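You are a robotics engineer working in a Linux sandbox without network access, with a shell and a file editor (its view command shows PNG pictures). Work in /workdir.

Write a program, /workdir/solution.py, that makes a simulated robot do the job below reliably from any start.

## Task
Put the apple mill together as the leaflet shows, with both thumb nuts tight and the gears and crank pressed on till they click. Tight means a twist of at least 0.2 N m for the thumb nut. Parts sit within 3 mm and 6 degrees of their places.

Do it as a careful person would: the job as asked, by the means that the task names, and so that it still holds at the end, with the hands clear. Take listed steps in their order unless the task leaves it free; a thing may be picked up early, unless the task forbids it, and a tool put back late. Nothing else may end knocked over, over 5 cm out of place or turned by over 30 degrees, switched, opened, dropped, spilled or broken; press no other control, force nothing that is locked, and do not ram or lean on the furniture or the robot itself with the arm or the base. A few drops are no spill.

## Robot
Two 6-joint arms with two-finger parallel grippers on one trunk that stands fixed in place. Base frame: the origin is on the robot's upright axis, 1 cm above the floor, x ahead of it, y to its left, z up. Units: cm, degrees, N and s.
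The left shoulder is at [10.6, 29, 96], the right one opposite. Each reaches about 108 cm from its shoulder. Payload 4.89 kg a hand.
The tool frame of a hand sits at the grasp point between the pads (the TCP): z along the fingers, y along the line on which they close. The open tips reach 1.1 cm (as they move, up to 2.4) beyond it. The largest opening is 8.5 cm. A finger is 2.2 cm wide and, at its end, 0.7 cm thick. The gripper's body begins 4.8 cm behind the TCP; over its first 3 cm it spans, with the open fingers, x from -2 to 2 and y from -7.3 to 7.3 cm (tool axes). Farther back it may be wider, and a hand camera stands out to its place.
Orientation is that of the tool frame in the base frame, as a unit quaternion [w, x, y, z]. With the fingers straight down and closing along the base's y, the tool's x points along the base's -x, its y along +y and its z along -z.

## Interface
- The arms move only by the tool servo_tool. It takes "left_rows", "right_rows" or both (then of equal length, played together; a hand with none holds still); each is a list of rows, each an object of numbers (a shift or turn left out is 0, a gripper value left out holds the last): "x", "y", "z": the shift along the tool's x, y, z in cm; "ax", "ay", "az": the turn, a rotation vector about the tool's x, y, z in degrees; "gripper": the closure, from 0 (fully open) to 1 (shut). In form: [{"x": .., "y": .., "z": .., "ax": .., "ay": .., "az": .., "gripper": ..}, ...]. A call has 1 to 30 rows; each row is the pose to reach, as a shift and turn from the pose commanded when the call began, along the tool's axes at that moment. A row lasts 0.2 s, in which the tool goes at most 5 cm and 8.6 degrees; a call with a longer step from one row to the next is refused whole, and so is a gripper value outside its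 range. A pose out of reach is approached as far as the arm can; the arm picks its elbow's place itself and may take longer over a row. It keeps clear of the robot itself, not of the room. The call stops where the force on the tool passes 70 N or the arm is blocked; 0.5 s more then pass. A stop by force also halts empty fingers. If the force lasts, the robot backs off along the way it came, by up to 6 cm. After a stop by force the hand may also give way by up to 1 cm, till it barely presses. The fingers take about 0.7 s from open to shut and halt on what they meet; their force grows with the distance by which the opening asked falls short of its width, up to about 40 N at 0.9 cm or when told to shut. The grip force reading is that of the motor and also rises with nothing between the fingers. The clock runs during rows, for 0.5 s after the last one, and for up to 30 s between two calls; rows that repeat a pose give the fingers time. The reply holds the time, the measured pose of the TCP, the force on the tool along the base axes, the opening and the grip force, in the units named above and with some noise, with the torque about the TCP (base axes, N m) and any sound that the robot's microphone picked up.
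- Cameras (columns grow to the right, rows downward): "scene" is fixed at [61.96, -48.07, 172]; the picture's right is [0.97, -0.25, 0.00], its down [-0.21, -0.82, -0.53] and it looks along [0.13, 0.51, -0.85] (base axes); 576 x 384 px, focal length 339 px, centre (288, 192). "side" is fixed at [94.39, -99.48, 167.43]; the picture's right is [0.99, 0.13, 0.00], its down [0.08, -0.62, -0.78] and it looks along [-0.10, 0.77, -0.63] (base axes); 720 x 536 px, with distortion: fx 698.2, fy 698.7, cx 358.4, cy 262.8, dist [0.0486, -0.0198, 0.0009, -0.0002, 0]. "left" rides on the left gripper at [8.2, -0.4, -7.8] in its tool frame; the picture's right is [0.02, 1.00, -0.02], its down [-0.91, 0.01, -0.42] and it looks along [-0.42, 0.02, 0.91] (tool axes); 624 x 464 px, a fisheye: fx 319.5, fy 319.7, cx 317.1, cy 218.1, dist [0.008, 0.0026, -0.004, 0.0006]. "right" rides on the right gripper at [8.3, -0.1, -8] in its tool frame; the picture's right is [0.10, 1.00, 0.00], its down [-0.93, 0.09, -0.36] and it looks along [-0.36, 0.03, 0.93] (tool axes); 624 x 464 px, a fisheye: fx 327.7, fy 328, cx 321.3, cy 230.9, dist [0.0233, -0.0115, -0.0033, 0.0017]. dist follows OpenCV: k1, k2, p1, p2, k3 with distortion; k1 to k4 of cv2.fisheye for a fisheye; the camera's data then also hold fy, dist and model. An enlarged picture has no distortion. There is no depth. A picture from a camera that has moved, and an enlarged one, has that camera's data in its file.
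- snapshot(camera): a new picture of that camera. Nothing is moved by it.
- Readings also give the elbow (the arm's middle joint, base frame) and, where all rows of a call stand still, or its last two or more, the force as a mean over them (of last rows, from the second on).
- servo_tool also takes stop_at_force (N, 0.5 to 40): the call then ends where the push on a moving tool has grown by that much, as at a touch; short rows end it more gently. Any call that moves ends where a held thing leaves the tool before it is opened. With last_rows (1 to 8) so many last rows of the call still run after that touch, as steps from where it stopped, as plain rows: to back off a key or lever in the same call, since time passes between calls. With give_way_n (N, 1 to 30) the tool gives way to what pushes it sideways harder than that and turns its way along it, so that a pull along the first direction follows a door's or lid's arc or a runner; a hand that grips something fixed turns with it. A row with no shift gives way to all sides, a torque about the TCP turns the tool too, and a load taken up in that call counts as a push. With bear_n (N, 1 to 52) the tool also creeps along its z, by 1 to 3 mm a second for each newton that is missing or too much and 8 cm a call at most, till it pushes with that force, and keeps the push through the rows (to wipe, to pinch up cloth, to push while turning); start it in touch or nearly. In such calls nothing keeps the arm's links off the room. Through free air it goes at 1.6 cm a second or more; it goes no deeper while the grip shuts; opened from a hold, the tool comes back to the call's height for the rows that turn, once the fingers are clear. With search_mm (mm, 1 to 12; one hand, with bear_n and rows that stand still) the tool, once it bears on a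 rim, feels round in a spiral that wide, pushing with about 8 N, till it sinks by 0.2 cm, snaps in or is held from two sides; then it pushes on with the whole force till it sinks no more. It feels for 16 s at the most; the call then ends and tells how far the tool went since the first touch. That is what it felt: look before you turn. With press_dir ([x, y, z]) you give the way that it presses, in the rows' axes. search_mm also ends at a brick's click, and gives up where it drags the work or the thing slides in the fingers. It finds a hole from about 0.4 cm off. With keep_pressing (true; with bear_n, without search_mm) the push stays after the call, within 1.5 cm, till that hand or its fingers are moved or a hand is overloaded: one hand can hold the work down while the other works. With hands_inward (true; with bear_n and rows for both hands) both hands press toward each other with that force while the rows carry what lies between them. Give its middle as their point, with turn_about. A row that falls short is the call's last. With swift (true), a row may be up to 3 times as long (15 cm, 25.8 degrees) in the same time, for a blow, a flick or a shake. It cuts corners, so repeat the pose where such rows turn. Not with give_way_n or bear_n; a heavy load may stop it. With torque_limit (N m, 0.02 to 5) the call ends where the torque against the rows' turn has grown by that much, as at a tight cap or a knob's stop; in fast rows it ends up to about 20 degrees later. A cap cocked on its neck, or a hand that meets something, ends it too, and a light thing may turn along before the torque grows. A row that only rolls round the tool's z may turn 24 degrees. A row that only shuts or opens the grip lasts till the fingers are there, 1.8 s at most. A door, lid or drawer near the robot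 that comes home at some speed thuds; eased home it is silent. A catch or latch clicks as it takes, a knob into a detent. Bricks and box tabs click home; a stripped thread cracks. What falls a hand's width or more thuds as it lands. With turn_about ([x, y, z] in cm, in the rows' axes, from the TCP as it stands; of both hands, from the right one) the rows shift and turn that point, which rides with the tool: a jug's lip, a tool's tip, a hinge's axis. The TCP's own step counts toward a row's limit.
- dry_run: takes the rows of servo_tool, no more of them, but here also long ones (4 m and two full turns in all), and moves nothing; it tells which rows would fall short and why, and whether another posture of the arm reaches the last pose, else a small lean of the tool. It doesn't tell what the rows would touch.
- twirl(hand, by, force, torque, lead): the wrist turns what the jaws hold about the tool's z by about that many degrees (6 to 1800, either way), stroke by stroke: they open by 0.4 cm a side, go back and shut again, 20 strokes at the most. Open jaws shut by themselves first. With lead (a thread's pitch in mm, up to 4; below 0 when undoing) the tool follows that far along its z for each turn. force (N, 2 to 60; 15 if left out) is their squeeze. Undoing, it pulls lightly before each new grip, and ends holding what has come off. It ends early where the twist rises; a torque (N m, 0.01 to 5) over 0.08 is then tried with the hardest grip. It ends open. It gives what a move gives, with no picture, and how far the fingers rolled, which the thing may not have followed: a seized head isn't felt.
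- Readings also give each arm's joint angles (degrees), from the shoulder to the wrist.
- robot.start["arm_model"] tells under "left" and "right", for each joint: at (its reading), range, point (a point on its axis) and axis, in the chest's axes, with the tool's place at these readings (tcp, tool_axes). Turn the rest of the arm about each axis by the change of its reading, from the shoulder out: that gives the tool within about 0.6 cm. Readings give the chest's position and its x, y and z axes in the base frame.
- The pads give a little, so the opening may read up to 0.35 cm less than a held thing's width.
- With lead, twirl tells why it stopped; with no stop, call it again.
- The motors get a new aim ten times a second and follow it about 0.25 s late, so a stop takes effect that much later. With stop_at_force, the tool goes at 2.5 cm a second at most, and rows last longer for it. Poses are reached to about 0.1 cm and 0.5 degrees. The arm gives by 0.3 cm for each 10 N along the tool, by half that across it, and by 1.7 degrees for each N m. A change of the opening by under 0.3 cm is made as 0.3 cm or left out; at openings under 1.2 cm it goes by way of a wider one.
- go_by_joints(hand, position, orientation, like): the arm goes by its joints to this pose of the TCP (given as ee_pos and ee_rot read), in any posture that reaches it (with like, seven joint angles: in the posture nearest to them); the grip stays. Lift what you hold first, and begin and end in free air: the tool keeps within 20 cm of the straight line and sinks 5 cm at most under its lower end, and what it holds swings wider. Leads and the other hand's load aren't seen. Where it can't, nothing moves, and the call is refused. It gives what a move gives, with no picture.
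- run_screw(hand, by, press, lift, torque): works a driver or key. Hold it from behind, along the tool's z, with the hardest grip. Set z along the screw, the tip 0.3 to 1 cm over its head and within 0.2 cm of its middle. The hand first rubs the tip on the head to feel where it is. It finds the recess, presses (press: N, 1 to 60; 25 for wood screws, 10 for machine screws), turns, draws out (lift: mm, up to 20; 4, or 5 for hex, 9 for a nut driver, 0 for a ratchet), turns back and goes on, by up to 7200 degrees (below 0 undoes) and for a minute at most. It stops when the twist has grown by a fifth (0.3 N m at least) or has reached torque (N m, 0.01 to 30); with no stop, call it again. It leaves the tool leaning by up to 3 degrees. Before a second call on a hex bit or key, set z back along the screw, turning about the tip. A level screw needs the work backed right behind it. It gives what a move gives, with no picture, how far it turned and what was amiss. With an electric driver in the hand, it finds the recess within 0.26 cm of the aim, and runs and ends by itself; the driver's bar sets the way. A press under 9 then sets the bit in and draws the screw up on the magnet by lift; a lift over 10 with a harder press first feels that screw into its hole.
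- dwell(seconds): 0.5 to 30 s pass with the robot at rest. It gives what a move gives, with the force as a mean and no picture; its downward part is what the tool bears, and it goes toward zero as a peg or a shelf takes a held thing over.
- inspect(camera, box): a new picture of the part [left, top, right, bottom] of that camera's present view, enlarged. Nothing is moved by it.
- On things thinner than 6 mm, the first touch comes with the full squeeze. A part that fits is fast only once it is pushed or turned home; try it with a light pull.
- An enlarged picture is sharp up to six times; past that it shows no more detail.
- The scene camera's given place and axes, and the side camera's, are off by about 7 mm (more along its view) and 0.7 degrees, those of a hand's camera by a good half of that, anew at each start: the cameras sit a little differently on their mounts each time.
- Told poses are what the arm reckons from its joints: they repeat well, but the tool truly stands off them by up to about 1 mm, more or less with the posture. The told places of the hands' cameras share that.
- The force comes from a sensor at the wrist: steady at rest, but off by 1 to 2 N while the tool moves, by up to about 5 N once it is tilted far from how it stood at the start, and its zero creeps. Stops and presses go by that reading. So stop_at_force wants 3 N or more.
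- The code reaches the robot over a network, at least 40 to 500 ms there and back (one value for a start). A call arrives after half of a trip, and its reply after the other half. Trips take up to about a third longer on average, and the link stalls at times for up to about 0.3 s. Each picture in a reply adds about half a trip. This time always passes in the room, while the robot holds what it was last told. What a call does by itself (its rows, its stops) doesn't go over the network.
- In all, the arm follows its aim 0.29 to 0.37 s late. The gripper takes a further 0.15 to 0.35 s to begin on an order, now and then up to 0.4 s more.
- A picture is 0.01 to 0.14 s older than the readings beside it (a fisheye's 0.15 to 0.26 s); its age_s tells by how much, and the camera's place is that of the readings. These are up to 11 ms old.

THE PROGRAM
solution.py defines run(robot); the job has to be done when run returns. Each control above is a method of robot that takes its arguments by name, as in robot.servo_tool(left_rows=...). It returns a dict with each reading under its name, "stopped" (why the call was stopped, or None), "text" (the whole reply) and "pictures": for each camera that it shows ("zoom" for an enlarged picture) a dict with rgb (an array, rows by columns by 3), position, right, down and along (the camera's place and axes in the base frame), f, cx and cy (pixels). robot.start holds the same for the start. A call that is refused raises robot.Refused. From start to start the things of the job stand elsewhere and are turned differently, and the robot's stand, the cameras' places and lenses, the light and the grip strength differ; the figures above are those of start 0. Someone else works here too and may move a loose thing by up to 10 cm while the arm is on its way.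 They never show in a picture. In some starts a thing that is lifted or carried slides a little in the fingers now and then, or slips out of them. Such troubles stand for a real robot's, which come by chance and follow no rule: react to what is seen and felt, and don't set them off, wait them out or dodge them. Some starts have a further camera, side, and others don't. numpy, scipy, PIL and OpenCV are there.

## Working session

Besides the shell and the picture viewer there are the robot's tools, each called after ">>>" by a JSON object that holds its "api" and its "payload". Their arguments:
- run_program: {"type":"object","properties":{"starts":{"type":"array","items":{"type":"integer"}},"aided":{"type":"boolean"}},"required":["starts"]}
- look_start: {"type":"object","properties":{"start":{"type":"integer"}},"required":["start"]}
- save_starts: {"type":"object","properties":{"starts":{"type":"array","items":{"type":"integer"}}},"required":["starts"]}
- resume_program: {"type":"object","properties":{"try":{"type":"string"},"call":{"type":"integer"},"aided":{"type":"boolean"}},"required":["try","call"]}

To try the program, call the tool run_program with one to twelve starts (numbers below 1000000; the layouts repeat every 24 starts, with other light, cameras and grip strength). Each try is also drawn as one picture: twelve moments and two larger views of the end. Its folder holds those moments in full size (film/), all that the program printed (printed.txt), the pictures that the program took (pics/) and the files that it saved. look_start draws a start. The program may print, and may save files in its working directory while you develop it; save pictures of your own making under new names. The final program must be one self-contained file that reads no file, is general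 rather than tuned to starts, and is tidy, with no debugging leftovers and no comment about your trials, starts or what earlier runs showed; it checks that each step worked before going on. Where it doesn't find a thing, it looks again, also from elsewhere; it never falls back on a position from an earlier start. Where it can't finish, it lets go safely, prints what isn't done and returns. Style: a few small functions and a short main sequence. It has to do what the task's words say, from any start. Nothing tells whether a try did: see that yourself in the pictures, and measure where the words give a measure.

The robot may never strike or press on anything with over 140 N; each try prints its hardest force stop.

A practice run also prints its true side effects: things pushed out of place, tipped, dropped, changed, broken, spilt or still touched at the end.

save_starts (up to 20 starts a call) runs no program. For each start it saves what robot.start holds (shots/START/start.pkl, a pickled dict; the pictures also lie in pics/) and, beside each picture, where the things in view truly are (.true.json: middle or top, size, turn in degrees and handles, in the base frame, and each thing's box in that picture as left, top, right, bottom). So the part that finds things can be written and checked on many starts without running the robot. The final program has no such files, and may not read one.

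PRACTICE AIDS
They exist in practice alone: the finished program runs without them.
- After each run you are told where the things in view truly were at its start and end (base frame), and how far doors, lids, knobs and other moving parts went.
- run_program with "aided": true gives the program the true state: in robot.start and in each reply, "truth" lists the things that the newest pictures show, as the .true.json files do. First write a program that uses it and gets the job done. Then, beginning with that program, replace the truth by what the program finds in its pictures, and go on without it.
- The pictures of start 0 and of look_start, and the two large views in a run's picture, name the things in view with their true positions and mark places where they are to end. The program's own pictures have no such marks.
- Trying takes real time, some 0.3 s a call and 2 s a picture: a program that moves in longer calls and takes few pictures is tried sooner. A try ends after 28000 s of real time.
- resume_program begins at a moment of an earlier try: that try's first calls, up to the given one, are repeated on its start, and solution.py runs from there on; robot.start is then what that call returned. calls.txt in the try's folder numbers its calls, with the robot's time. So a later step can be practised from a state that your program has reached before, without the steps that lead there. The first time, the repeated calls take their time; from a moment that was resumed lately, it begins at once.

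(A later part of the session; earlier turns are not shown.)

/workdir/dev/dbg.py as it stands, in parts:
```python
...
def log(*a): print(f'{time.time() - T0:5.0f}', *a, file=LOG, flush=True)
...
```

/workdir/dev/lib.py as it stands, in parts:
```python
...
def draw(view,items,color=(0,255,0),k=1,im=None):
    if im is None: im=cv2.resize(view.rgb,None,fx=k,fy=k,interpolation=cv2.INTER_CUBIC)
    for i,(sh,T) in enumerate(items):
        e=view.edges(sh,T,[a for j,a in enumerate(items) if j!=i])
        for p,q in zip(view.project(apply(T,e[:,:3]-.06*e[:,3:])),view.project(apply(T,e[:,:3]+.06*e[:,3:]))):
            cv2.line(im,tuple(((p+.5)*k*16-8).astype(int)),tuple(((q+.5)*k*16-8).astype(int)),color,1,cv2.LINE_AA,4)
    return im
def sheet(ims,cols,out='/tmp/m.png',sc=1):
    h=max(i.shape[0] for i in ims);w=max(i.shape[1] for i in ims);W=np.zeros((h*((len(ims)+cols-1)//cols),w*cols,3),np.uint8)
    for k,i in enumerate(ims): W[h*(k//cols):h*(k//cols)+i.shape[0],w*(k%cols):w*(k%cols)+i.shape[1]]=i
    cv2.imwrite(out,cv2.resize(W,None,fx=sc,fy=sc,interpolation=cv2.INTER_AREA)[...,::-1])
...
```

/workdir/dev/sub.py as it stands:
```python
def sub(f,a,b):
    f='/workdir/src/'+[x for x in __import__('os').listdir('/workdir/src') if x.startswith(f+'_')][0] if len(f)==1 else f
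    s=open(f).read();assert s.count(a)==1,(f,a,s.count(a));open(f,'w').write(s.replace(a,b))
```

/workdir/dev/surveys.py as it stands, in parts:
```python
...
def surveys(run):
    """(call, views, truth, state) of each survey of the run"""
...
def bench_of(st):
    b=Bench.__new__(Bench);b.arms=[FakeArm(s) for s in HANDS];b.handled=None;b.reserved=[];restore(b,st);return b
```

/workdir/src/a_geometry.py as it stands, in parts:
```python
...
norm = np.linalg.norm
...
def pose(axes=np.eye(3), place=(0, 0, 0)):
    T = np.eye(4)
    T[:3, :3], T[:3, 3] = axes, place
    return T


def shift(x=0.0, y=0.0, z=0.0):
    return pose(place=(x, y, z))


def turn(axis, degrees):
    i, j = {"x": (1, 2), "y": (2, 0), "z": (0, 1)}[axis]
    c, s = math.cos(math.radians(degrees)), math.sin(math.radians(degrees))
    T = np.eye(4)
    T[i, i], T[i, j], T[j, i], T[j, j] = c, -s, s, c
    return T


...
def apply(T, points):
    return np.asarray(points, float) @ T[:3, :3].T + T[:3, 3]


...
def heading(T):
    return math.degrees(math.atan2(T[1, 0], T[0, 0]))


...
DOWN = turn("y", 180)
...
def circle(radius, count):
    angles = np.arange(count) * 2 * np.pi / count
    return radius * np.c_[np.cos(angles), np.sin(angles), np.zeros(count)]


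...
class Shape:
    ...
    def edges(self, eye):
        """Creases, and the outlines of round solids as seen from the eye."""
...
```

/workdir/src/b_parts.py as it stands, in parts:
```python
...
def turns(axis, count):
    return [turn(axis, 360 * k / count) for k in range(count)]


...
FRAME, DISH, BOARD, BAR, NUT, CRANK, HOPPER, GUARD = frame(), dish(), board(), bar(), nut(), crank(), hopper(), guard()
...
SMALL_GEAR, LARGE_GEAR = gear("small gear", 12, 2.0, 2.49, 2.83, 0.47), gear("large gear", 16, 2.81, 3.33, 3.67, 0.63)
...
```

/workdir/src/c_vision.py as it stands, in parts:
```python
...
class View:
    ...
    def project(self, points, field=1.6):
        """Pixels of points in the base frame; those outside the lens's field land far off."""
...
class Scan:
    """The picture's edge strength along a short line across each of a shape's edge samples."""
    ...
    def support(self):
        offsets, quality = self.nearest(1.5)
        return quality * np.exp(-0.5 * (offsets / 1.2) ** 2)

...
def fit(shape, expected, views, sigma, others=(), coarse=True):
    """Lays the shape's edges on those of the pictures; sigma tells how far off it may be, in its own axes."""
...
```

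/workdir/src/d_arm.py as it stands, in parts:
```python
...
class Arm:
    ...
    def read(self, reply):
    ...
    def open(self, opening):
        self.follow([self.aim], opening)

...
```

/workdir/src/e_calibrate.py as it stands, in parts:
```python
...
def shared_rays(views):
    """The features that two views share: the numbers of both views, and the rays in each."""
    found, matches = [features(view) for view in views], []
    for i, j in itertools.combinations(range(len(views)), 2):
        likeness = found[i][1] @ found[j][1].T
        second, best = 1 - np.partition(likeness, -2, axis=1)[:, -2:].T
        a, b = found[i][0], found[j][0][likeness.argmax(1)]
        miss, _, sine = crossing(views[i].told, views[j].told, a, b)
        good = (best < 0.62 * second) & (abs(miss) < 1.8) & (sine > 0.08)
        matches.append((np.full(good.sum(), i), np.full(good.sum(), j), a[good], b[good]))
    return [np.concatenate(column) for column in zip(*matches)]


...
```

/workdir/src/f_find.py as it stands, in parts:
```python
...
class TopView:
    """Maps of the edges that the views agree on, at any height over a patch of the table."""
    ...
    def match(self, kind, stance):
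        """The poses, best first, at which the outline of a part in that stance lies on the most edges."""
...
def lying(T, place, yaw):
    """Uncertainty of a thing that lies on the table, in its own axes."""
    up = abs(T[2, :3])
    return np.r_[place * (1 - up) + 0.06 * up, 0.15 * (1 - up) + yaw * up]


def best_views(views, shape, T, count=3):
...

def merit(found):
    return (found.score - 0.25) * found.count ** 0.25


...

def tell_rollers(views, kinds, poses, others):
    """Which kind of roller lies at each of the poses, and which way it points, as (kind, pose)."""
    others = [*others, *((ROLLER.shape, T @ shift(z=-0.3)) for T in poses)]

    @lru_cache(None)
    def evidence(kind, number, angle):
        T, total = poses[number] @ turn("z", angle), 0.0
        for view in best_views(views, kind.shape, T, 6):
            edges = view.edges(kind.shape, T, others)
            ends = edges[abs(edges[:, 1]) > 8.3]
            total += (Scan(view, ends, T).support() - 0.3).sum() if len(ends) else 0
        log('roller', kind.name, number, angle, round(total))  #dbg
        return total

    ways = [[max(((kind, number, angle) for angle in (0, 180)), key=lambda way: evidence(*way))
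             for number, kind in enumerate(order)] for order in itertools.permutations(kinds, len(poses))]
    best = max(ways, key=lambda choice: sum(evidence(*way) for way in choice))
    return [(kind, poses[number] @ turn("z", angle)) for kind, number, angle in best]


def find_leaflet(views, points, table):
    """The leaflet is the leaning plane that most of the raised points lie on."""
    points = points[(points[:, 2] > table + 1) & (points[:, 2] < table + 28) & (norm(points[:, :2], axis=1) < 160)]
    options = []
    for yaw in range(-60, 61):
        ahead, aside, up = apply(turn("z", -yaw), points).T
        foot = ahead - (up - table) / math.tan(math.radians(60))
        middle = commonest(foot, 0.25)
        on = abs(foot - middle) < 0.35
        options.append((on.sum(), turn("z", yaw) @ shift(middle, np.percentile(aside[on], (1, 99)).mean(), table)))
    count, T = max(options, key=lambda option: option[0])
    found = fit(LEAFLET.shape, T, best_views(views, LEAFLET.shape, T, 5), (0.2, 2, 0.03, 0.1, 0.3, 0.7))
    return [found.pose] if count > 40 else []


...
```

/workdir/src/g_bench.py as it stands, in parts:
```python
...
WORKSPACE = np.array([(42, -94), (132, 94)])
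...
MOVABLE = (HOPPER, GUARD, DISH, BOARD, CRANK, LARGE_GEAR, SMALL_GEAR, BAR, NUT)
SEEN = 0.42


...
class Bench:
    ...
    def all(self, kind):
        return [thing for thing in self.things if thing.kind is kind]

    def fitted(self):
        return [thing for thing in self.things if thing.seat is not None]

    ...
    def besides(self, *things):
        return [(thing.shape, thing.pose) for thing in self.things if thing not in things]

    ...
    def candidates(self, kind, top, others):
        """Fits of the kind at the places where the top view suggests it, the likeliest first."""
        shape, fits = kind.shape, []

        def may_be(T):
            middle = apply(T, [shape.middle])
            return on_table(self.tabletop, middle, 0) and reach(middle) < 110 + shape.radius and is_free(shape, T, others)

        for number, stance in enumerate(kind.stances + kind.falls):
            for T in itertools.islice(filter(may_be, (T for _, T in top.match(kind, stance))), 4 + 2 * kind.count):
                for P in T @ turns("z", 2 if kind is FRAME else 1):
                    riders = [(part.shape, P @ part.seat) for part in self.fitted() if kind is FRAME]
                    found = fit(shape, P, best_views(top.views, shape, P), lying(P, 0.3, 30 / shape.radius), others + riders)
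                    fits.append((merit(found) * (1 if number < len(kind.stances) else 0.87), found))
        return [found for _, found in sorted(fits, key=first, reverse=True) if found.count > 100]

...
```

```bash
cd /workdir && for f in dev/dbg.py dev/wrap.py dev/surveys.py dev/find_test.py dev/lib.py dev/see.py dev/br.sh dev/sub.py dev/topple.py; do echo "#### $f"; cat $f; done; cat /tmp/d.py; nproc
```

```text
#### dev/dbg.py
import time, pickle
np.set_printoptions(suppress=True, linewidth=200, precision=2)
LOG = open('log.txt', 'w')
T0 = time.time()
SHOTS = []
CALLS = [0]
def log(*a): print(f'{time.time() - T0:5.0f}', *a, file=LOG, flush=True)
def trace(arm, tool, aim, arguments):
    CALLS[0] += 1
    rows = arguments.get(arm.side + '_rows', [])
    err = numbers(inv(aim) @ arm.pose) if aim is not None else ''
    extra = {k: v for k, v in arguments.items() if not k.endswith('_rows')}
    log(f'  #{CALLS[0]}', arm.side[0], tool if tool != 'servo_tool' else '', len(rows), extra or '', 'at', arm.pose[:3, 3], 'err', err, 'F', arm.force, 'M', re.search(arm.side + r'_torque: (.*)', arm.text)[1].replace(',', ''), 'w', arm.opening, arm.stopped or '')
    for l in arm.text.split('\n'):
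        if l.strip() and not l.startswith(('left_', 'right_', 'clock', 'chest')) and 'joints allow' not in l: log('       >', l)
def keep(arm, picture, reply):
    CALLS[0] += 1
    SHOTS.append(dict(side=arm.side, pic=dict(picture, rgb=cv2.imencode('.png', np.asarray(picture['rgb']))[1]), pose=arm.pose, opening=arm.opening, correction=arm.correction, mount=arm.mount, truth=reply.get('truth'), call=CALLS[0]))
    log(f'  #{CALLS[0]}', arm.side[0], 'shot', len(SHOTS) - 1)
def dump(): pickle.dump(SHOTS, open('shots.pkl', 'wb'))
FITS = []
def drawn(views, thing, found, others): FITS.append(dict(shot=len(SHOTS) - 1, name=thing.kind.name, expected=thing.pose, pose=found.pose, score=found.score))
STATES = {}
def checkpoint(bench, tag):
    STATES[CALLS[0]] = dict(tag=tag, things=[(t.kind.name, t.pose, t.seat, (t.held, t.grip and t.kind.grips.index(t.grip))) for t in bench.things], table=bench.table, tabletop=bench.tabletop,
        arms=[dict(mounts=a.mounts[:], correction=a.correction, aim=a.aim, load=a.load and bench.things.index(a.load)) for a in bench.arms])
    log('checkpoint', CALLS[0], tag)
def dump(): pickle.dump(SHOTS, open('shots.pkl', 'wb')); pickle.dump(dict(states=STATES, fits=FITS), open('states.pkl', 'wb'))
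def kinds(): return {k.name: k for k in globals().values() if isinstance(k, Kind)}
def restore(bench, state):
    K = kinds(); bench.things = []
    for name, T, seat, grip in state['things']:
        t = Thing(K[name], T); t.seat = seat; bench.things.append(t)
        if isinstance(grip, tuple) and grip[1] is not None: t.held, t.grip = grip[0], t.kind.grips[grip[1]]
    bench.table, bench.tabletop, bench.frame = state['table'], state.get('tabletop', shift(84.2, 29, 73.15) @ turn('z', 14.9)), bench.all(FRAME)[0]
    for a, s in zip(bench.arms, state['arms']):
        a.mounts, a.correction, a.load = s['mounts'][:], s['correction'], None if s['load'] is None else bench.things[s['load']]
        a.mount = motion(trim_mean(a.mounts, 0.25))
STATE = None
class Proxy:
    def __init__(s, robot): s.robot = robot; s.start = robot.dwell(seconds=0.5); CALLS[0] += 1
    def __getattr__(s, name): return getattr(s.robot, name)
def resumed(robot):
    b = Bench(Proxy(robot)); restore(b, STATE); return b
#### dev/wrap.py
import traceback
_run = run
def run(robot):
    try: _run(robot)
    except Exception: log(traceback.format_exc()); print(traceback.format_exc()[-600:])
    dump()
#### dev/surveys.py
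exec(open('/workdir/dev/lib.py').read())
def surveys(run):
    """(call, views, truth, state) of each survey of the run"""
    d=glob.glob(f'/workdir/runs/{run}*')[0];L=shots(d.split('/')[-1]);S=pickle.load(open(d+'/states.pkl','rb'))['states'];out=[]
    for call,st in S.items():
        if st['tag']!='survey' or st.get('tabletop') is None: continue
        G=[s for s in L if s['call']<=call][-14:];c={h:a['correction'] for h,a in zip(HANDS,st['arms'])}
        tr={(t['name'],tuple(t['centre'])):t for s in G for t in s['truth'] or []}
        out.append((call,[view_of(s,c[s['side']]) for s in G],list(tr.values()),st))
    return out
def bench_of(st):
    b=Bench.__new__(Bench);b.arms=[FakeArm(s) for s in HANDS];b.handled=None;b.reserved=[];restore(b,st);return b
#### dev/find_test.py
# find_test.py runs...: find everything anew in each recorded survey, and compare with the truth
exec(open('/workdir/dev/surveys.py').read())
FOUND=[];log=lambda *a:FOUND.append(a) if a[0]=='found' else 0
for run in [a for a in sys.argv[1:] if a[0]!='-']:
    for call,views,tr,st in surveys(run):
        b=bench_of(st);b.things=[t for t in b.things if t.kind is LEAFLET or t.seat is not None];b.tour=lambda:views;t0=time.time();FOUND.clear();b.survey();msg=[]
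        left=[t for t in tr if t['name'] not in('roller rest','leaflet','windfall apple')];sc={tuple(f[3]):f[2] for f in FOUND}
        for t in b.things:
            if not t.kind.grips: continue
            m=apply(t.pose,t.shape.middle);c=[u for u in left if t.kind.name in u['name'] and norm(m-u['centre'])<(2 if t.kind in(FRAME,CRANK,HOPPER) else 1)]
            if c: left.remove(c[0])
            if t.seat is None and (t.has_fallen() or tr and not c): msg.append(f"{'FALSE ' if tr and not c else ''}{t.kind.name} {m.round(1)} up {t.pose[2,:3].round(1)} {sc.get(tuple(t.pose[:3,3]))} tilt {c and c[0].get('tilt')}")
        msg+=[f"MISSED {u['name']} {u['centre']} {u.get('tilt')}" for u in left]+[f'no {k.name}' for k in PARTS+(REST,CRATE) if len(b.all(k))<k.count and not(tr and k in PARTS)]
        print(run,call,round(time.time()-t0),'s',min((f[2],f[1]) for f in FOUND),msg,flush=True)
#### dev/lib.py
import glob,os,pickle,sys,time
_cwd=os.getcwd();os.makedirs('/tmp/w',exist_ok=True);os.chdir('/tmp/w')
for _f in ['/workdir/src/head.py','/workdir/dev/dbg.py']+sorted(glob.glob('/workdir/src/?_*.py')): exec(compile(open(_f).read(),_f,'exec'))
os.chdir(_cwd)
def shots(run):
    f=glob.glob(f'/workdir/runs/{run}/shots.pkl')[0];L=pickle.load(open(f,'rb'))
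    for s in L: s['pic']=dict(s['pic'],rgb=cv2.imdecode(s['pic']['rgb'],1))
    return L
def view_of(s,correction=None):
    c=s['correction'] if correction is None else correction
    return View(s['pic'],c,[(jaws(round(s['opening'],1)),inv(s['mount']@c))],s['side'])
def draw(view,items,color=(0,255,0),k=1,im=None):
    if im is None: im=cv2.resize(view.rgb,None,fx=k,fy=k,interpolation=cv2.INTER_CUBIC)
    for i,(sh,T) in enumerate(items):
        e=view.edges(sh,T,[a for j,a in enumerate(items) if j!=i])
        for p,q in zip(view.project(apply(T,e[:,:3]-.06*e[:,3:])),view.project(apply(T,e[:,:3]+.06*e[:,3:]))):
            cv2.line(im,tuple(((p+.5)*k*16-8).astype(int)),tuple(((q+.5)*k*16-8).astype(int)),color,1,cv2.LINE_AA,4)
    return im
def sheet(ims,cols,out='/tmp/m.png',sc=1):
    h=max(i.shape[0] for i in ims);w=max(i.shape[1] for i in ims);W=np.zeros((h*((len(ims)+cols-1)//cols),w*cols,3),np.uint8)
    for k,i in enumerate(ims): W[h*(k//cols):h*(k//cols)+i.shape[0],w*(k%cols):w*(k%cols)+i.shape[1]]=i
    cv2.imwrite(out,cv2.resize(W,None,fx=sc,fy=sc,interpolation=cv2.INTER_AREA)[...,::-1])
sys.path.insert(0,'/workdir/dev')
from tr import truth
class FakeArm:
    def __init__(s,side):
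        s.side=side;s.pose=s.aim=mirrored(side,PARKED);s.joints=posture(side,s.pose);s.opening=8.5;s.load=None
        s.mount=pose(Rotation.from_matrix(np.array([[.0,1,0],[-.91,.0,-.42],[-.42,.0,.91]]).T).as_matrix(),(8.3,-.1,-8));s.housing=housing(s.mount)
def fake_bench(start):
    b=Bench.__new__(Bench);b.arms=[FakeArm(s) for s in HANDS];K=kinds();TR=truth(start);b.things=[]
    b.table=[t['foot_top_z'][0] for t in TR if t['name']=='mill frame'][0]
    for t in TR:
        k=K[t['name'].replace('mill ','')];st=k.stances[0]
        if k is CRANK: st=k.stances[2] if t['foot_top_z'][1]-t['foot_top_z'][0]>4 else k.stances[0]
        T=turn('z',t['yaw'])@st;m=apply(T,k.shape.middle);b.things.append(Thing(k,shift(t['centre'][0]-m[0],t['centre'][1]-m[1],b.table)@T))
    b.frame=b.all(FRAME)[0];c=b.all(CRANK)[0]
    if min(gap(c.shape,c.pose,*o) for o in b.besides(c))<1 and abs(c.pose[2,2])<.5:
        m=apply(c.pose,c.shape.middle)*(1,1,0);c.pose=max((shift(*m)@turn('z',a)@shift(d)@shift(*-m)@c.pose for a in range(0,360,30) for d in(0,2)),key=lambda T:min(gap(c.shape,T,*o,2) for o in b.besides(c)))
    if not b.all(REST):
        A,B=b.all(LONG_ROLLER)[0].pose,b.all(SHORT_ROLLER)[0].pose;b.things.append(Thing(REST,shift(*(B-A)[:2,3]/2,-4)@A))
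    T,L=pickle.load(open('/workdir/dev/tables.pkl','rb'))[start%24]
    if start%24 in(2,5,6):
        C=apply(inv(T),np.vstack([apply(t.pose,t.shape.corners) for t in b.things]));T=T@shift(C[:,0].min()+34,apply(inv(T),b.frame.pose[:3,3])[1])
        if start%24==2: L=T@shift(14,-5)
    b.tabletop=shift(z=b.table-T[2,3])@T;b.things+=[Thing(LEAFLET,shift(z=b.table-L[2,3])@L),Thing(CRATE,b.tabletop@shift(25,53)@turn('z',90))]
    return b

def topmap(b,k=5):
    im=np.full((170*k,100*k,3),255,np.uint8);px=lambda P:np.int32(np.c_[(P[:,0]-35)*k,(85-P[:,1])*k])
    for t in b.things:
        for so in t.shape.solids: cv2.polylines(im,[cv2.convexHull(px(apply(t.pose,np.vstack(so[:2]))))],1,(0,0,0) if t.seat is None else (0,140,0),1)
    for a in b.arms:
        for sh in(jaws(round(a.opening,1)),a.housing):
            for so in sh.solids: cv2.polylines(im,[cv2.convexHull(px(apply(a.pose,np.vstack(so[:2]))))],1,(255,0,0),1)
        B,R=arm_balls(a.side,a.joints)
        for p,r in zip(px(B),R): cv2.circle(im,tuple(map(int,p)),int(r*k),(255,170,170),1)
    cv2.polylines(im,[px(apply(b.tabletop,TABLE.shape.solids[0].low))],1,(100,100,255),1)
    return im

def synthetic(seed):
    while True:
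        b=synthetic1(seed);seed+=120000
        if max(np.hypot(p[0]-6,abs(p[1])-42)-2*(t.kind in(HOPPER,GUARD)) for t in b.things if t.kind.grips for p in [apply(t.pose,t.shape.middle)])<105: return b
def synthetic1(seed):
    r=np.random.default_rng(seed);SMALL=(NUT,SMALL_GEAR,LARGE_GEAR,CRANK)
    if not os.path.exists('/tmp/pool.pkl'):
        pickle.dump([apply(inv(b.tabletop)@t.pose,t.shape.middle)[:2] for s in range(12) for b in [fake_bench(s)] for t in b.things if t.kind in SMALL],open('/tmp/pool.pkl','wb'))
    pool=pickle.load(open('/tmp/pool.pkl','rb'));b=fake_bench(seed%12)
    top=inv(shift(r.uniform(-104,-88),r.uniform(-9,9),-b.table)@turn('z',r.uniform(-15,15)));M=top@inv(b.tabletop);b.tabletop=top
    for t in b.things: t.pose=M@t.pose
    small=[t for t in b.things if t.kind in SMALL];b.things=[t for t in b.things if t not in small]
    ok=lambda t,T,g=1.3:on_table(top,apply(T,t.shape.corners),.5) and all(gap(t.shape,T,*o,2)>g for o in b.besides(t))
    for t in b.things:
        if t.kind in(FRAME,HOPPER,DISH,BAR,BOARD,GUARD):
            for k in range(30):
                m=t.shape.middle*(1,1,0);a=r.uniform(-15,15)+(r.choice([0,0,0,90,180,-90]) if t.kind is FRAME else r.normal()*15)
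                T=shift(*r.normal(size=2)*2.5)@t.pose@shift(*m)@turn('z',a)@shift(*-m)
                if ok(t,T): t.pose=T;break
    for t in small:
        while True:
            T=turn('z',r.uniform(0,360))@t.kind.stances[r.integers(len(t.kind.stances) if t.kind is CRANK else 1)%3]
            T=top@shift(*(pool[r.integers(len(pool))]+r.normal(size=2)*2-apply(T,t.shape.middle)[:2]))@T
            if ok(t,T) and all(norm(apply(T,t.shape.middle)[:2]-apply(o.pose,o.shape.middle)[:2])>7 for o in b.things if o.shape.radius>6): t.pose=T;b.things.append(t);break
    return b
#### dev/see.py
# see.py run shot[:zoom]... : overlays of the fits made on those shots
exec(open('/workdir/dev/lib.py').read())
run=glob.glob(f'/workdir/runs/{sys.argv[1]}*')[0].split('/')[-1];L=shots(run);FT=pickle.load(open(f'/workdir/runs/{run}/states.pkl','rb'))['fits'];K=kinds();ims=[]
for a in sys.argv[2:]:
    raw=a.endswith('r');a=a.rstrip('r');n,k=(a.split(':')+['1'])[:2];n=int(n);k=float(k);v=view_of(L[n]);fs={f['name']:f for f in FT if f['shot']==n}
    items=[(K[f['name']].shape,f['pose']) for f in fs.values()]
    im=draw(v,[] if raw else items,k=k)
    if k>1:
        small=min(items,key=lambda i:i[0].radius) if items else None
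        c=v.project(apply(small[1],small[0].middle[None]))[0] if small else v.project(apply(L[n]['pose'],np.array([[0,0,2.]])))[0]
        x,y=np.clip(c*k-(312,232),0,np.array(im.shape[1::-1])-(624,464)).astype(int);im=im[y:y+464,x:x+624].copy()
    cv2.putText(im,str(n),(5,18),0,.6,(255,255,0),2);ims.append(im)
sheet(ims,min(len(ims),2 if len(ims)<5 else 3),sc=1 if len(ims)<5 else .8)
#### dev/br.sh
#!/bin/bash
# br.sh run : brief log, a line a part
/workdir/dev/lg.sh $1 300 | python3 -c "
import sys,re
out=[]
for l in sys.stdin:
    l=l.strip();t=l.split(' ',1)[-1]
    if t.startswith('plan'): out.append('\n'+l.split(' [')[0].replace('plan ',''))
    elif t.startswith('distance'): out.append('d'+t[9:])
    elif t.startswith('seated'): out.append('seat'+re.sub('^[a-z ]*',' ',t))
    elif 'since the first touch' in t: out.append('FEEL'+t.split(':')[-1])
    elif 'heard' in t: out.append(t[1:].strip().upper())
    elif t.startswith(('TROUBLE','SLID','Traceback','workplace')): out.append(t[:90])
    elif t.startswith('checkpoint') and 'hover' not in t: out.append('@'+t.split()[1])
    elif 'twirl' in t: out.append('twirl')
print(' '.join(out))"
#### dev/sub.py
def sub(f,a,b):
    f='/workdir/src/'+[x for x in __import__('os').listdir('/workdir/src') if x.startswith(f+'_')][0] if len(f)==1 else f
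    s=open(f).read();assert s.count(a)==1,(f,a,s.count(a));open(f,'w').write(s.replace(a,b))
#### dev/topple.py
import traceback
def right_up(b, kind):
    if len(b.all(kind)) < kind.count: raise Trouble('not seen')
    for part in b.all(kind):
        if part.has_fallen(): move_aside(b, part)
def run(robot):
    try:
        b = Bench(robot); clear_hands(b); b.survey(); checkpoint(b, 'survey')
        for kind, steps in FALLS:
            try:
                part = next(t for t in b.all(kind) if not t.has_fallen())
                for j in steps:
                    spots = list(itertools.islice((T for T in free_spots(b, part, (70, part.pose[1, 3]), (), 5, True) if T[2, :3] @ kind.falls[j][2, :3] > .999), 40))
                    plan = best_carry(both_hands(b, part, Goal([part.pose])), both_hands(b, part, Goal(spots)))
                    if plan is NO_PLAN: raise Trouble('no plan')
                    take(b, plan); set_down(b, plan.arm, plan.end)
            except Trouble as t:
                log('TROUBLE', t); clear_hands(b); b.survey(); checkpoint(b, 'survey')
        clear_hands(b)
        b.things = [t for t in b.things if not t.has_fallen()]
        b.survey(); checkpoint(b, 'survey')
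        for kind in dict(FALLS): persist(b, right_up, kind)
        clear_hands(b)
    except Exception: log(traceback.format_exc()); print(traceback.format_exc()[-600:])
    dump()
FALLS=[(NUT,[1,0]),(NUT,[2]),(BOARD,[0]),(BAR,[1,0]),(SMALL_GEAR,[1,2]),(LARGE_GEAR,[1,0]),(GUARD,[1,2]),(HOPPER,[0]),(DISH,[0])]
2
```

```bash
cd /workdir && cat > /tmp/t1.py <<'EOF'
exec(open('/workdir/dev/surveys.py').read())
S=surveys('028_start4');print([s[0] for s in S])
call,views,tr,st=[s for s in S if s[0]==290][0]
b=bench_of(st);top=TopView(views,*WORKSPACE,b.table)
ims=[]
for kind,xy in((NUT,(63,66)),(GUARD,(75,45))):
    t=min(b.all(kind),key=lambda t:norm(t.pose[:2,3]-xy));others=b.besides(t)
    for stn in (kind.stances[0],[f for f in kind.falls if f[2,2]<-.9][0]):
        P=shift(*t.pose[:2,3],b.table)@turn('z',heading(t.pose))@stn
        for n in (3,6):
            vs=best_views(views,kind.shape,P,n)
            f=fit(kind.shape,P,vs,lying(P,.3,30/kind.shape.radius),others)
            print(kind.name,stn[2,2],n,round(f.score,3),f.count,round(merit(f),3),[(len(e),round(Scan(v,e,f.pose).support().mean(),2)) for v in vs for e in [v.edges(kind.shape,f.pose,others)] if len(e)])
        for v in vs[:3]:
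            k=6 if kind is NUT else 2
            im=draw(v,[(kind.shape,f.pose)],k=k);c=v.project(apply(f.pose,kind.shape.middle[None]))[0]
            x,y=np.clip(c*k-(200,130),0,np.array(im.shape[1::-1])-(400,260)).astype(int);ims.append(im[y:y+260,x:x+400].copy())
sheet(ims,3)
EOF
python3 /tmp/t1.py
```

```text
[34, 161, 205, 290]
thumb nut 1.0 3 0.709 298 1.907 [(86, np.float64(0.81)), (106, np.float64(0.69)), (106, np.float64(0.65))]
thumb nut 1.0 6 0.591 517 1.627 [(86, np.float64(0.8)), (105, np.float64(0.68)), (106, np.float64(0.65)), (115, np.float64(0.43)), (69, np.float64(0.37)), (36, np.float64(0.65))]
thumb nut -1.0 3 0.626 435 1.718 [(124, np.float64(0.68)), (154, np.float64(0.59)), (156, np.float64(0.63))]
thumb nut -1.0 6 0.585 682 1.711 [(124, np.float64(0.67)), (154, np.float64(0.59)), (156, np.float64(0.62)), (147, np.float64(0.53)), (51, np.float64(0.4)), (51, np.float64(0.6))]
finger guard 1.0 3 0.78 523 2.535 [(168, np.float64(0.85)), (165, np.float64(0.78)), (190, np.float64(0.71))]
finger guard 1.0 6 0.781 999 2.983 [(168, np.float64(0.8)), (165, np.float64(0.79)), (190, np.float64(0.73)), (192, np.float64(0.83)), (178, np.float64(0.81)), (107, np.float64(0.7))]
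finger guard -1.0 3 0.774 655 2.649 [(201, np.float64(0.76)), (227, np.float64(0.76)), (227, np.float64(0.8))]
finger guard -1.0 6 0.762 1203 3.017 [(201, np.float64(0.76)), (227, np.float64(0.74)), (227, np.float64(0.8)), (206, np.float64(0.77)), (215, np.float64(0.78)), (127, np.float64(0.68))]
```

View /tmp/m.png

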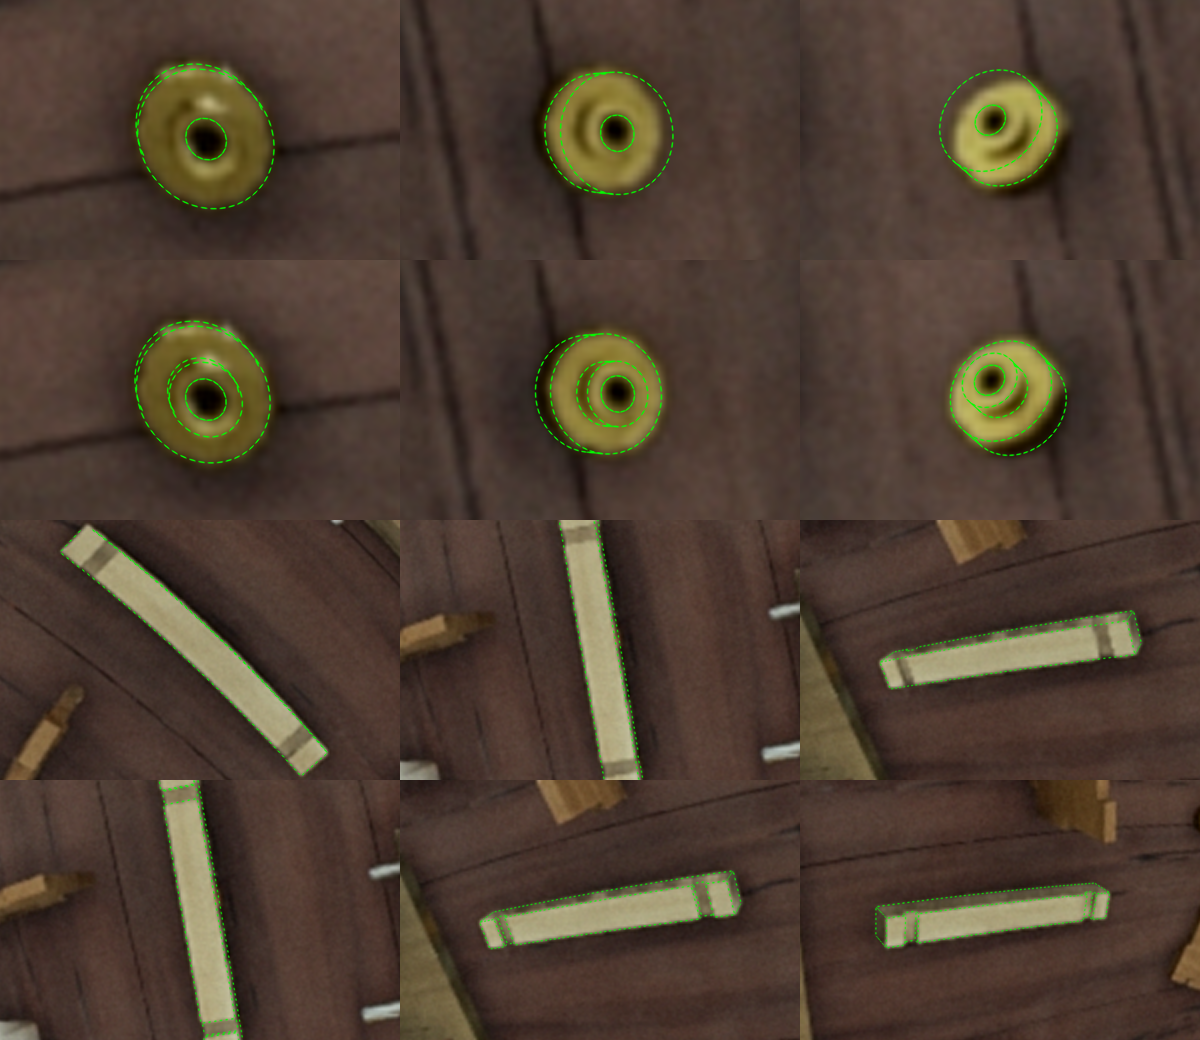

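```bash
cd /workdir && cat > /tmp/t2.py <<'EOF'
exec(open('/workdir/dev/surveys.py').read())
for run in sys.argv[1:]:
  for call,views,tr,st in surveys(run):
    b=bench_of(st);msg=[]
    for t in b.things:
        kind=t.kind
        if t.seat is not None or kind not in (NUT,GUARD,SMALL_GEAR,LARGE_GEAR) or abs(t.pose[2,2])<.9: continue
        others=b.besides(t);r=[]
        for n in (3,6):
            vs=best_views(views,kind.shape,t.pose,n);tot=[]
            for stn in (kind.stances[0],[f for f in kind.falls if f[2,2]<-.99][0]):
                P=shift(*t.pose[:2,3],b.table)@turn('z',heading(t.pose))@stn
                f=fit(kind.shape,P,vs,lying(P,.3,30/kind.shape.radius),others);tot.append((f.score-.25)*f.count)
            r.append(round(tot[1]/tot[0],2))
        msg.append(f'{kind.name[:5]} {r[0]} {r[1]}')
    print(run,call,' | '.join(msg),flush=True)
EOF
ls runs | tr '\n' ' '; (python3 /tmp/t2.py 028_start4 027_start3 027_start9 026_start5 > /tmp/o1.txt &  python3 /tmp/t2.py 026_start6 026_start7 025_start1 024_start0 > /tmp/o2.txt; wait); cat /tmp/o1.txt /tmp/o2.txt
```

```text
002_start0 003_start5 004_start0 005_start0 006_start0 007_start0 008_start0 010_start0 012_start3 013_start1 013_start34 013_start4 013_start7 013_start8 014_start3 015_start3 016_start3 017_start3 018_start3 019_start3 020_start10 021_start10 022_start10 023_start0 023_start1 023_start2 023_start4 024_start0 024_start1 025_start1 026_start5 026_start6 026_start7 027_start3 027_start9 028_start4 028_start4 34 finge 0.86 0.88 | large 0.43 0.38 | small 0.49 0.5 | thumb 0.55 0.44 | thumb 0.63 0.51
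028_start4 161 finge 0.9 0.89 | large 0.55 0.46 | thumb 1.04 1.24
028_start4 205 finge 0.89 0.89 | thumb 1.17 1.31
028_start4 290 finge 1.18 1.16 | thumb 1.2 1.29
027_start3 34 finge 0.88 0.88 | large 0.43 0.33 | small 0.45 0.39 | thumb 0.58 0.62 | thumb 0.61 0.61
026_start6 34 finge 0.87 0.87 | large 0.42 0.35 | small 0.52 0.47 | thumb 0.58 0.5 | thumb 0.59 0.65
026_start6 226 finge 0.86 0.86 | large 0.45 0.39 | small 0.17 0.39 | thumb 0.62 0.7 | thumb 0.68 0.63
026_start6 302 finge 0.85 0.84 | large 0.42 0.35 | small 0.51 0.46 | thumb 0.49 0.61
026_start6 343 finge 0.87 0.86 | large 0.39 0.34 | small 0.57 0.47 | thumb 1.12 0.9
026_start6 476 finge 0.85 0.87 | large 0.44 0.33 | small 0.41 0.39
026_start7 34 finge 0.9 0.89 | large 0.31 0.4 | small 0.33 0.37 | thumb 0.37 0.61 | thumb 0.48 0.45
026_start7 166 finge 0.87 0.88 | large 0.63 0.46 | small 0.38 0.37 | thumb 0.47 0.64 | thumb 0.61 0.75
026_start7 238 finge 0.89 0.88 | large 0.43 0.36 | small 0.57 0.45 | thumb 0.49 0.63 | thumb 0.62 0.76
026_start7 349 finge 0.9 0.89 | large 0.33 0.41 | small 0.37 0.38
025_start1 34 finge 0.9 0.87 | large 0.37 0.35 | small 0.39 0.37 | thumb 0.52 0.54 | thumb 0.59 0.61
025_start1 79 finge 0.86 0.81 | large 0.5 0.37 | small 0.4 0.43 | thumb 0.46 0.52 | thumb 0.51 0.56
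024_start0 34 finge 0.89 0.87 | large 0.48 0.41 | small 0.44 0.45 | thumb 0.69 0.57 | thumb 0.5 0.5
024_start0 86 finge 0.87 0.87 | large 0.5 0.37 | thumb 0.57 0.48 | thumb 0.74 0.43 | small 0.58 0.52
024_start0 400 finge 0.89 0.87 | large 0.49 0.41Traceback (most recent call last):
  File "/tmp/t2.py", line 14, in <module>
    r.append(round(tot[1]/tot[0],2))
                   ~~~~~~^~~~~~~
ZeroDivisionError: float division by zero
```

```bash
cd /workdir && python3 - <<'EOF'
exec(open('dev/sub.py').read())
sub('g','''                for P in T @ turns("z", 2 if kind is FRAME else 1):
                    riders = [(part.shape, P @ part.seat) for part in self.fitted() if kind is FRAME]
                    found = fit(shape, P, best_views(top.views, shape, P), lying(P, 0.3, 30 / shape.radius), others + riders)
                    fits.append((merit(found) * (1 if number < len(kind.stances) else 0.87), found))
''','''                views = best_views(top.views, shape, T)
                found = max((fit_at(P, views) for P in T @ [np.eye(4), *LOOKALIKES.get(kind, ())]), key=evidence)
                fits.append((merit(found) * (1 if number < len(kind.stances) else 0.87), found))
''')
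sub('g','''        for number, stance in enumerate(kind.stances + kind.falls):
''','''        def fit_at(T, views):
            riders = [(part.shape, T @ part.seat) for part in self.fitted() if kind is FRAME]
            return fit(shape, T, views, lying(T, 0.3, 30 / shape.radius), others + riders)

        for number, stance in enumerate(kind.stances + kind.falls):
''')
sub('g','''SEEN = 0.42
''','''LOOKALIKES = {FRAME: [turn("z", 180)], NUT: [shift(z=2) @ DOWN], GUARD: [shift(z=2.2) @ DOWN]}
SEEN = 0.42
''')
sub('f','''def merit(found):
''','''def evidence(found):
    return (found.score - 0.25) * found.count


def merit(found):
''')
s=open('src/f_find.py').read()
a=s.index('def tell_rollers');b=s.index('def find_leaflet')
open('src/f_find.py','w').write(s[:a]+s[a:b].replace('evidence','likeness')+s[b:])
EOF
(python3 dev/find_test.py 028_start4 027_start3 027_start9 026_start5 024_start0 > /tmp/o1.txt 2>&1 &  python3 dev/find_test.py 026_start6 026_start7 025_start1  > /tmp/o2.txt 2>&1; wait); cat /tmp/o1.txt /tmp/o2.txt | cut -c1-900
```

```text
Still running in the background as job /tmp/bash_jobs.1000/c612b2ae89fb (pid 6303).
```

```bash
cat /tmp/o1.txt /tmp/o2.txt | cut -c1-1000
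```

```text
028_start4 34 63 s (0.49, 'large gear') []
028_start4 161 60 s (0.45, 'large gear') ['scraper board [76.8 75.6 74.2] up [-1. -0. -0.] 0.71 tilt 93', 'small gear [67.8  5.4 76.3] up [-1.   0.3 -0. ] 0.52 tilt 90', 'bearing bar [ 96.6 -29.7  74.3] up [-0.  1.  0.] 0.63 tilt 90', 'thumb nut [63.  66.  74.4] up [ 0. -0. -1.] 0.58 tilt 180', 'thumb nut [53.7 68.2 74.7] up [-0.8 -0.   0.6] 0.6 tilt 52']
028_start4 205 62 s (0.56, 'small gear') ['scraper board [76.8 75.6 74.2] up [-1. -0. -0.] 0.69 tilt 93', 'small gear [67.8  5.4 76.3] up [-1.   0.3  0. ] 0.56 tilt 90', 'bearing bar [ 96.6 -29.7  74.3] up [-0.  1.  0.] 0.75 tilt 90', 'thumb nut [62.9 66.1 74.4] up [ 0.  0. -1.] 0.61 tilt 180', 'MISSED large gear [88.9, -41.3, 77.0] 90']
028_start4 290 61 s (0.52, 'small gear') ['hopper [ 80.4 -32.2  79.3] up [0.  1.  0.2] 0.68 tilt []', 'finger guard [75.1 44.9 74.6] up [ 0.  0. -1.] 0.77 tilt []', 'pulp dish [60.9 29.6 78.3] up [ 0.  1. -0.] 0.68 tilt []', 'scraper board [76.8 75.6 74.2] up [-1. -0. -0.] 0.73 tilt []', 'small gear [67.8  5.5 76.2] up [-1.   0.3 -0. ] 0.52 tilt []', 'bearing bar [ 96.5 -29.7  74.3] up [-0.  1.  0.] 0.77 tilt []', 'thumb nut [63.  66.1 74.4] up [ 0.  0. -1.] 0.63 tilt []', 'thumb nut [53.7 68.3 74.7] up [-0.8  0.   0.6] 0.6 tilt []', 'no large gear']
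027_start3 34 71 s (0.54, 'large gear') []
027_start3 182 64 s (0.53, 'large gear') ['hopper [76.9 78.1 79. ] up [-0.   1.   0.2] 0.71 tilt []', 'thumb nut [59.6 -9.7 74.4] up [-0.8  0.   0.6] 0.62 tilt []']
027_start3 212 53 s (0.54, 'large gear') ['hopper [76.9 78.1 79. ] up [-0.   1.   0.2] 0.67 tilt []', 'thumb nut [59.6 -9.7 74.4] up [-0.8  0.   0.6] 0.62 tilt []']
027_start9 34 55 s (0.51, 'apple crate') []
027_start9 181 54 s (0.43, 'crank') ['FALSE crank [65.8  7.2 77.5] up [ 0. -0.  1.] 0.43 tilt []', 'FALSE bearing bar [ 97.4 -21.   75.3] up [ 0. -0.  1.] 0.45 tilt []', 'thumb nut [ 76.  -17.8  76. ] up [-0.8 -0.   0.6] 0.72 tilt 48', 'MISSED bearing bar [108.1, -21.1, 76.3] 86', 'MISSED crank [46.7, -108.9, 1.9] 90', 'MISSED thumb nut [65.1, 10.1, 75.7] 0']
027_start9 211 45 s (0.47, 'bearing bar') ['FALSE bearing bar [ 97.5 -21.   75.3] up [-0. -0.  1.] 0.47 tilt []', 'thumb nut [ 76.  -17.8  76. ] up [-0.8  0.1  0.6] 0.67 tilt 48', 'MISSED bearing bar [108.1, -21.1, 76.3] 86', 'MISSED crank [46.7, -108.9, 1.9] 90']
026_start5 34 31 s (0.44, 'pulp dish') []
026_start5 244 23 s (0.52, 'small gear') []
026_start5 369 20 s (0.57, 'large gear') []
024_start0 34 29 s (0.49, 'pulp dish') []
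024_start0 86 27 s (0.5, 'pulp dish') []
024_start0 400 18 s (0.48, 'large gear') []
026_start6 34 62 s (0.51, 'pulp dish') []
026_start6 226 48 s (0.5, 'small gear') []
026_start6 302 45 s (0.51, 'large gear') []
026_start6 343 53 s (0.53, 'large gear') ['thumb nut [ 63.4 -56.1  74.7] up [-1.  0. -0.] 0.59 tilt 90']
026_start6 476 47 s (0.51, 'small gear') ['thumb nut [78.  12.2 74.7] up [-1.  0. -0.] 0.56 tilt 90']
026_start7 34 65 s (0.51, 'large gear') ['no apple crate']
026_start7 166 59 s (0.55, 'large gear') ['no apple crate']
026_start7 238 47 s (0.53, 'large gear') ['no apple crate']
026_start7 349 36 s (0.54, 'small gear') ['no apple crate']
025_start1 34 58 s (0.49, 'pulp dish') []
025_start1 79 58 s (0.49, 'pulp dish') ['no apple crate']
```

```bash
cd /workdir && cat dev/lg.sh; python3 - <<'EOF'
import glob,re,collections,numpy as np
D=collections.defaultdict(list)
for f in sorted(glob.glob('runs/02[0-6]*/log.txt')):
    run=f.split('/')[1]
    for l in open(f):
        m=re.match(r'\s*\d+\s+(fit|found|seated) ([a-z ]+) ([\d.]+)',l)
        if m: D[m[1],m[2]].append((float(m[3]),run[:3]+run[9:]))
for k in sorted(D):
    v=sorted(D[k]);print(k,len(v),np.median([a for a,_ in v]),v[:5])
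EOF
```

```text
#!/bin/bash
# lg.sh run : compact log
f=$(ls -d /workdir/runs/$1*/log.txt | head -1)
grep -v -e "> stopped" -e " shot " $f | sed -e 's/the force on the tool changed by as much as was asked.*/TOUCH/' -e 's/ (\(left\|right\) hand)//' -e "s/{'stop_at_force': \([0-9.]*\)}/sf\1/" -e 's/  */ /g' -e 's/\[ /[/g' -e 's/ \]/]/g' -e 's/-0\.\([] ]\)/0\1/g' -e 's/\([[ -]\)0\./\1./g' | cut -c1-${2:-220}
('fit', 'apple crate') 11 0.53 [(0.48, '0266'), (0.51, '0266'), (0.52, '0266'), (0.52, '0266'), (0.53, '02210')]
('fit', 'bearing bar') 167 0.78 [(0.11, '0230'), (0.12, '0230'), (0.18, '0266'), (0.19, '0230'), (0.23, '0230')]
('fit', 'crank') 117 0.64 [(0.5, '0232'), (0.51, '02210'), (0.54, '02210'), (0.55, '0232'), (0.56, '0231')]
('fit', 'finger guard') 70 0.84 [(0.63, '0265'), (0.69, '0230'), (0.7, '0240'), (0.7, '0266'), (0.72, '0230')]
('fit', 'frame') 536 0.73 [(0.06, '0231'), (0.08, '0241'), (0.11, '0251'), (0.12, '0267'), (0.15, '0265')]
('fit', 'hopper') 164 0.72 [(0.43, '02210'), (0.51, '0265'), (0.57, '0241'), (0.58, '0251'), (0.59, '0234')]
('fit', 'large gear') 106 0.55 [(0.08, '02210'), (0.38, '0240'), (0.43, '0230'), (0.44, '0234'), (0.45, '0232')]
('fit', 'long roller') 70 0.56 [(0.14, '0241'), (0.21, '0231'), (0.32, '0265'), (0.37, '0232'), (0.39, '0266')]
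('fit', 'pulp dish') 90 0.49 [(0.0, '0267'), (0.0, '0267'), (0.0, '0267'), (0.0, '0267'), (0.32, '02210')]
('fit', 'roller rest') 18 0.66 [(0.11, '0241'), (0.26, '0231'), (0.62, '0240'), (0.62, '0267'), (0.64, '0232')]
('fit', 'scraper board') 173 0.67 [(0.44, '02210'), (0.45, '0267'), (0.5, '0265'), (0.51, '0265'), (0.51, '0265')]
('fit', 'short roller') 82 0.52 [(0.13, '0241'), (0.14, '0231'), (0.44, '0232'), (0.44, '0232'), (0.44, '0240')]
('fit', 'small gear') 109 0.54 [(0.09, '0240'), (0.32, '0240'), (0.32, '0267'), (0.33, '0267'), (0.33, '0267')]
('fit', 'thumb nut') 258 0.67 [(0.22, '0266'), (0.23, '0266'), (0.29, '0266'), (0.3, '0266'), (0.31, '0266')]
('found', 'apple crate') 7 0.51 [(0.5, '02010'), (0.5, '0234'), (0.51, '02210'), (0.51, '0266'), (0.55, '0230')]
('found', 'bearing bar') 27 0.77 [(0.68, '02010'), (0.69, '02210'), (0.73, '0232'), (0.74, '0266'), (0.75, '02210')]
('found', 'crank') 12 0.67 [(0.58, '0230'), (0.59, '0240'), (0.6, '0234'), (0.65, '0232'), (0.67, '02010')]
('found', 'finger guard') 12 0.75 [(0.69, '0265'), (0.72, '0234'), (0.72, '0266'), (0.73, '0240'), (0.74, '0230')]
('found', 'frame') 14 0.655 [(0.58, '0232'), (0.63, '0232'), (0.64, '0265'), (0.65, '0231'), (0.65, '0241')]
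('found', 'hopper') 12 0.705 [(0.68, '0234'), (0.68, '0241'), (0.69, '02010'), (0.69, '02210'), (0.69, '0231')]
('found', 'large gear') 14 0.54 [(0.47, '0232'), (0.49, '0234'), (0.51, '0267'), (0.52, '0230'), (0.52, '0240')]
('found', 'pulp dish') 12 0.51 [(0.43, '0265'), (0.49, '0240'), (0.49, '0251'), (0.5, '0266'), (0.51, '0230')]
('found', 'roller') 24 0.59 [(0.52, '0265'), (0.52, '0267'), (0.53, '0265'), (0.54, '0231'), (0.54, '0267')]
('found', 'roller rest') 12 0.635 [(0.57, '0240'), (0.58, '0230'), (0.6, '0234'), (0.6, '0267'), (0.62, '0232')]
('found', 'scraper board') 25 0.68 [(0.57, '0265'), (0.58, '0266'), (0.61, '0234'), (0.63, '0265'), (0.64, '02210')]
('found', 'small gear') 14 0.57 [(0.47, '0232'), (0.54, '0265'), (0.54, '0267'), (0.54, '0267'), (0.56, '02210')]
('found', 'thumb nut') 27 0.75 [(0.48, '0266'), (0.69, '0241'), (0.71, '0230'), (0.72, '02210'), (0.72, '0231')]
('seated', 'bearing bar') 16 0.79 [(0.74, '0234'), (0.75, '02210'), (0.76, '0232'), (0.76, '0267'), (0.78, '02210')]
('seated', 'crank') 6 0.685 [(0.56, '0265'), (0.65, '0230'), (0.68, '02210'), (0.69, '0232'), (0.7, '0240')]
('seated', 'finger guard') 6 0.87 [(0.78, '0265'), (0.84, '0234'), (0.85, '0232'), (0.89, '02210'), (0.89, '0240')]
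('seated', 'hopper') 6 0.76 [(0.71, '0234'), (0.71, '0265'), (0.76, '02210'), (0.76, '0232'), (0.77, '0230')]
('seated', 'large gear') 6 0.445 [(0.38, '0240'), (0.43, '0230'), (0.44, '0234'), (0.45, '0232'), (0.45, '0265')]
('seated', 'long roller') 8 0.62 [(0.54, '0240'), (0.57, '0267'), (0.58, '0265'), (0.58, '0266'), (0.66, '0232')]
('seated', 'pulp dish') 8 0.535 [(0.44, '0267'), (0.47, '0265'), (0.5, '02210'), (0.52, '0240'), (0.55, '0234')]
('seated', 'scraper board') 16 0.67 [(0.56, '0265'), (0.63, '0230'), (0.63, '0265'), (0.65, '0266'), (0.66, '02210')]
('seated', 'short roller') 8 0.575 [(0.5, '0234'), (0.53, '02210'), (0.55, '0230'), (0.56, '0232'), (0.59, '0265')]
('seated', 'small gear') 6 0.47 [(0.41, '0240'), (0.45, '0232'), (0.47, '02210'), (0.47, '0234'), (0.5, '0265')]
('seated', 'thumb nut') 15 0.7 [(0.59, '0234'), (0.66, '0267'), (0.67, '0240'), (0.67, '0265'), (0.69, '02210')]
```

```bash
cd /workdir && cat > /tmp/t3.py <<'EOF'
exec(open('/workdir/dev/surveys.py').read())
ims=[]
def show(v,kind,T,others,k):
    im=cv2.resize(v.rgb,None,fx=k,fy=k,interpolation=cv2.INTER_CUBIC);e=v.edges(kind.shape,T,others);s=Scan(v,e,T)
    for p,q in zip(s.pixels,s.support()): cv2.circle(im,tuple(((p+.5)*k).astype(int)),1,(0,255,0) if q>.4 else (255,0,0),-1)
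    c=v.project(apply(T,kind.shape.middle[None]))[0]
    x,y=np.clip(c*k-(200,170),0,np.array(im.shape[1::-1])-(400,340)).astype(int);im=im[y:y+340,x:x+400].copy();cv2.putText(im,f'{s.support().mean():.2f}',(5,18),0,.6,(255,255,0),2);ims.append(im)
for run,kind,k in (('026_start5',DISH,3),('024_start0',DISH,3),('028_start4',LARGE_GEAR,5)):
    call,views,tr,st=surveys(run)[0];b=bench_of(st);t=b.all(kind)[0]
    for v in best_views(views,t.shape,t.pose): show(v,kind,t.pose,b.besides(t),k)
sheet(ims,3)
EOF
python3 /tmp/t3.py; grep -h "pulp dish" runs/02[2-6]*/log.txt | grep " fit " | awk '{printf "%s/%s ", $5,$6}'
```

```text
0.5/1066 0.58/354 0.39/249 0.51/256 0.33/177 0.48/159 0.32/152 0.5/133 0.5/315 0.63/331 0.5/252 0.51/254 0.54/138 0.53/136 0.6/82 0.62/81 0.62/306 0.51/1106 0.5/990 0.52/1001 0.51/1107 0.5/1093 0.56/352 0.53/241 0.54/235 0.58/152 0.58/150 0.53/117 0.58/107 0.6/338 0.55/340 0.52/236 0.52/236 0.49/198 0.48/193 0.42/131 0.39/127 0.55/330 0.5/1018 0.62/348 0.44/273 0.46/255 0.38/140 0.42/138 0.36/141 0.4/138 0.34/105 0.42/102 0.52/334 0.49/329 0.5/266 0.54/251 0.55/347 0.48/1040 0.53/911 0.5/1040 0.52/354 0.4/279 0.4/274 0.39/114 0.48/115 0.42/114 0.48/118 0.39/114 0.46/114 0.46/55 0.49/56 0.47/291 0.6/345 0.42/232 0.44/230 0.48/335 0.49/344 0.46/232 0.46/231 0.43/171 0.44/171 0.44/168 0.41/149 0.4/117 0.41/116 0.56/345 0.54/355 0.36/248 0.44/247 0.0/0 0.0/0 0.0/0 0.0/0 0.44/195 
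```

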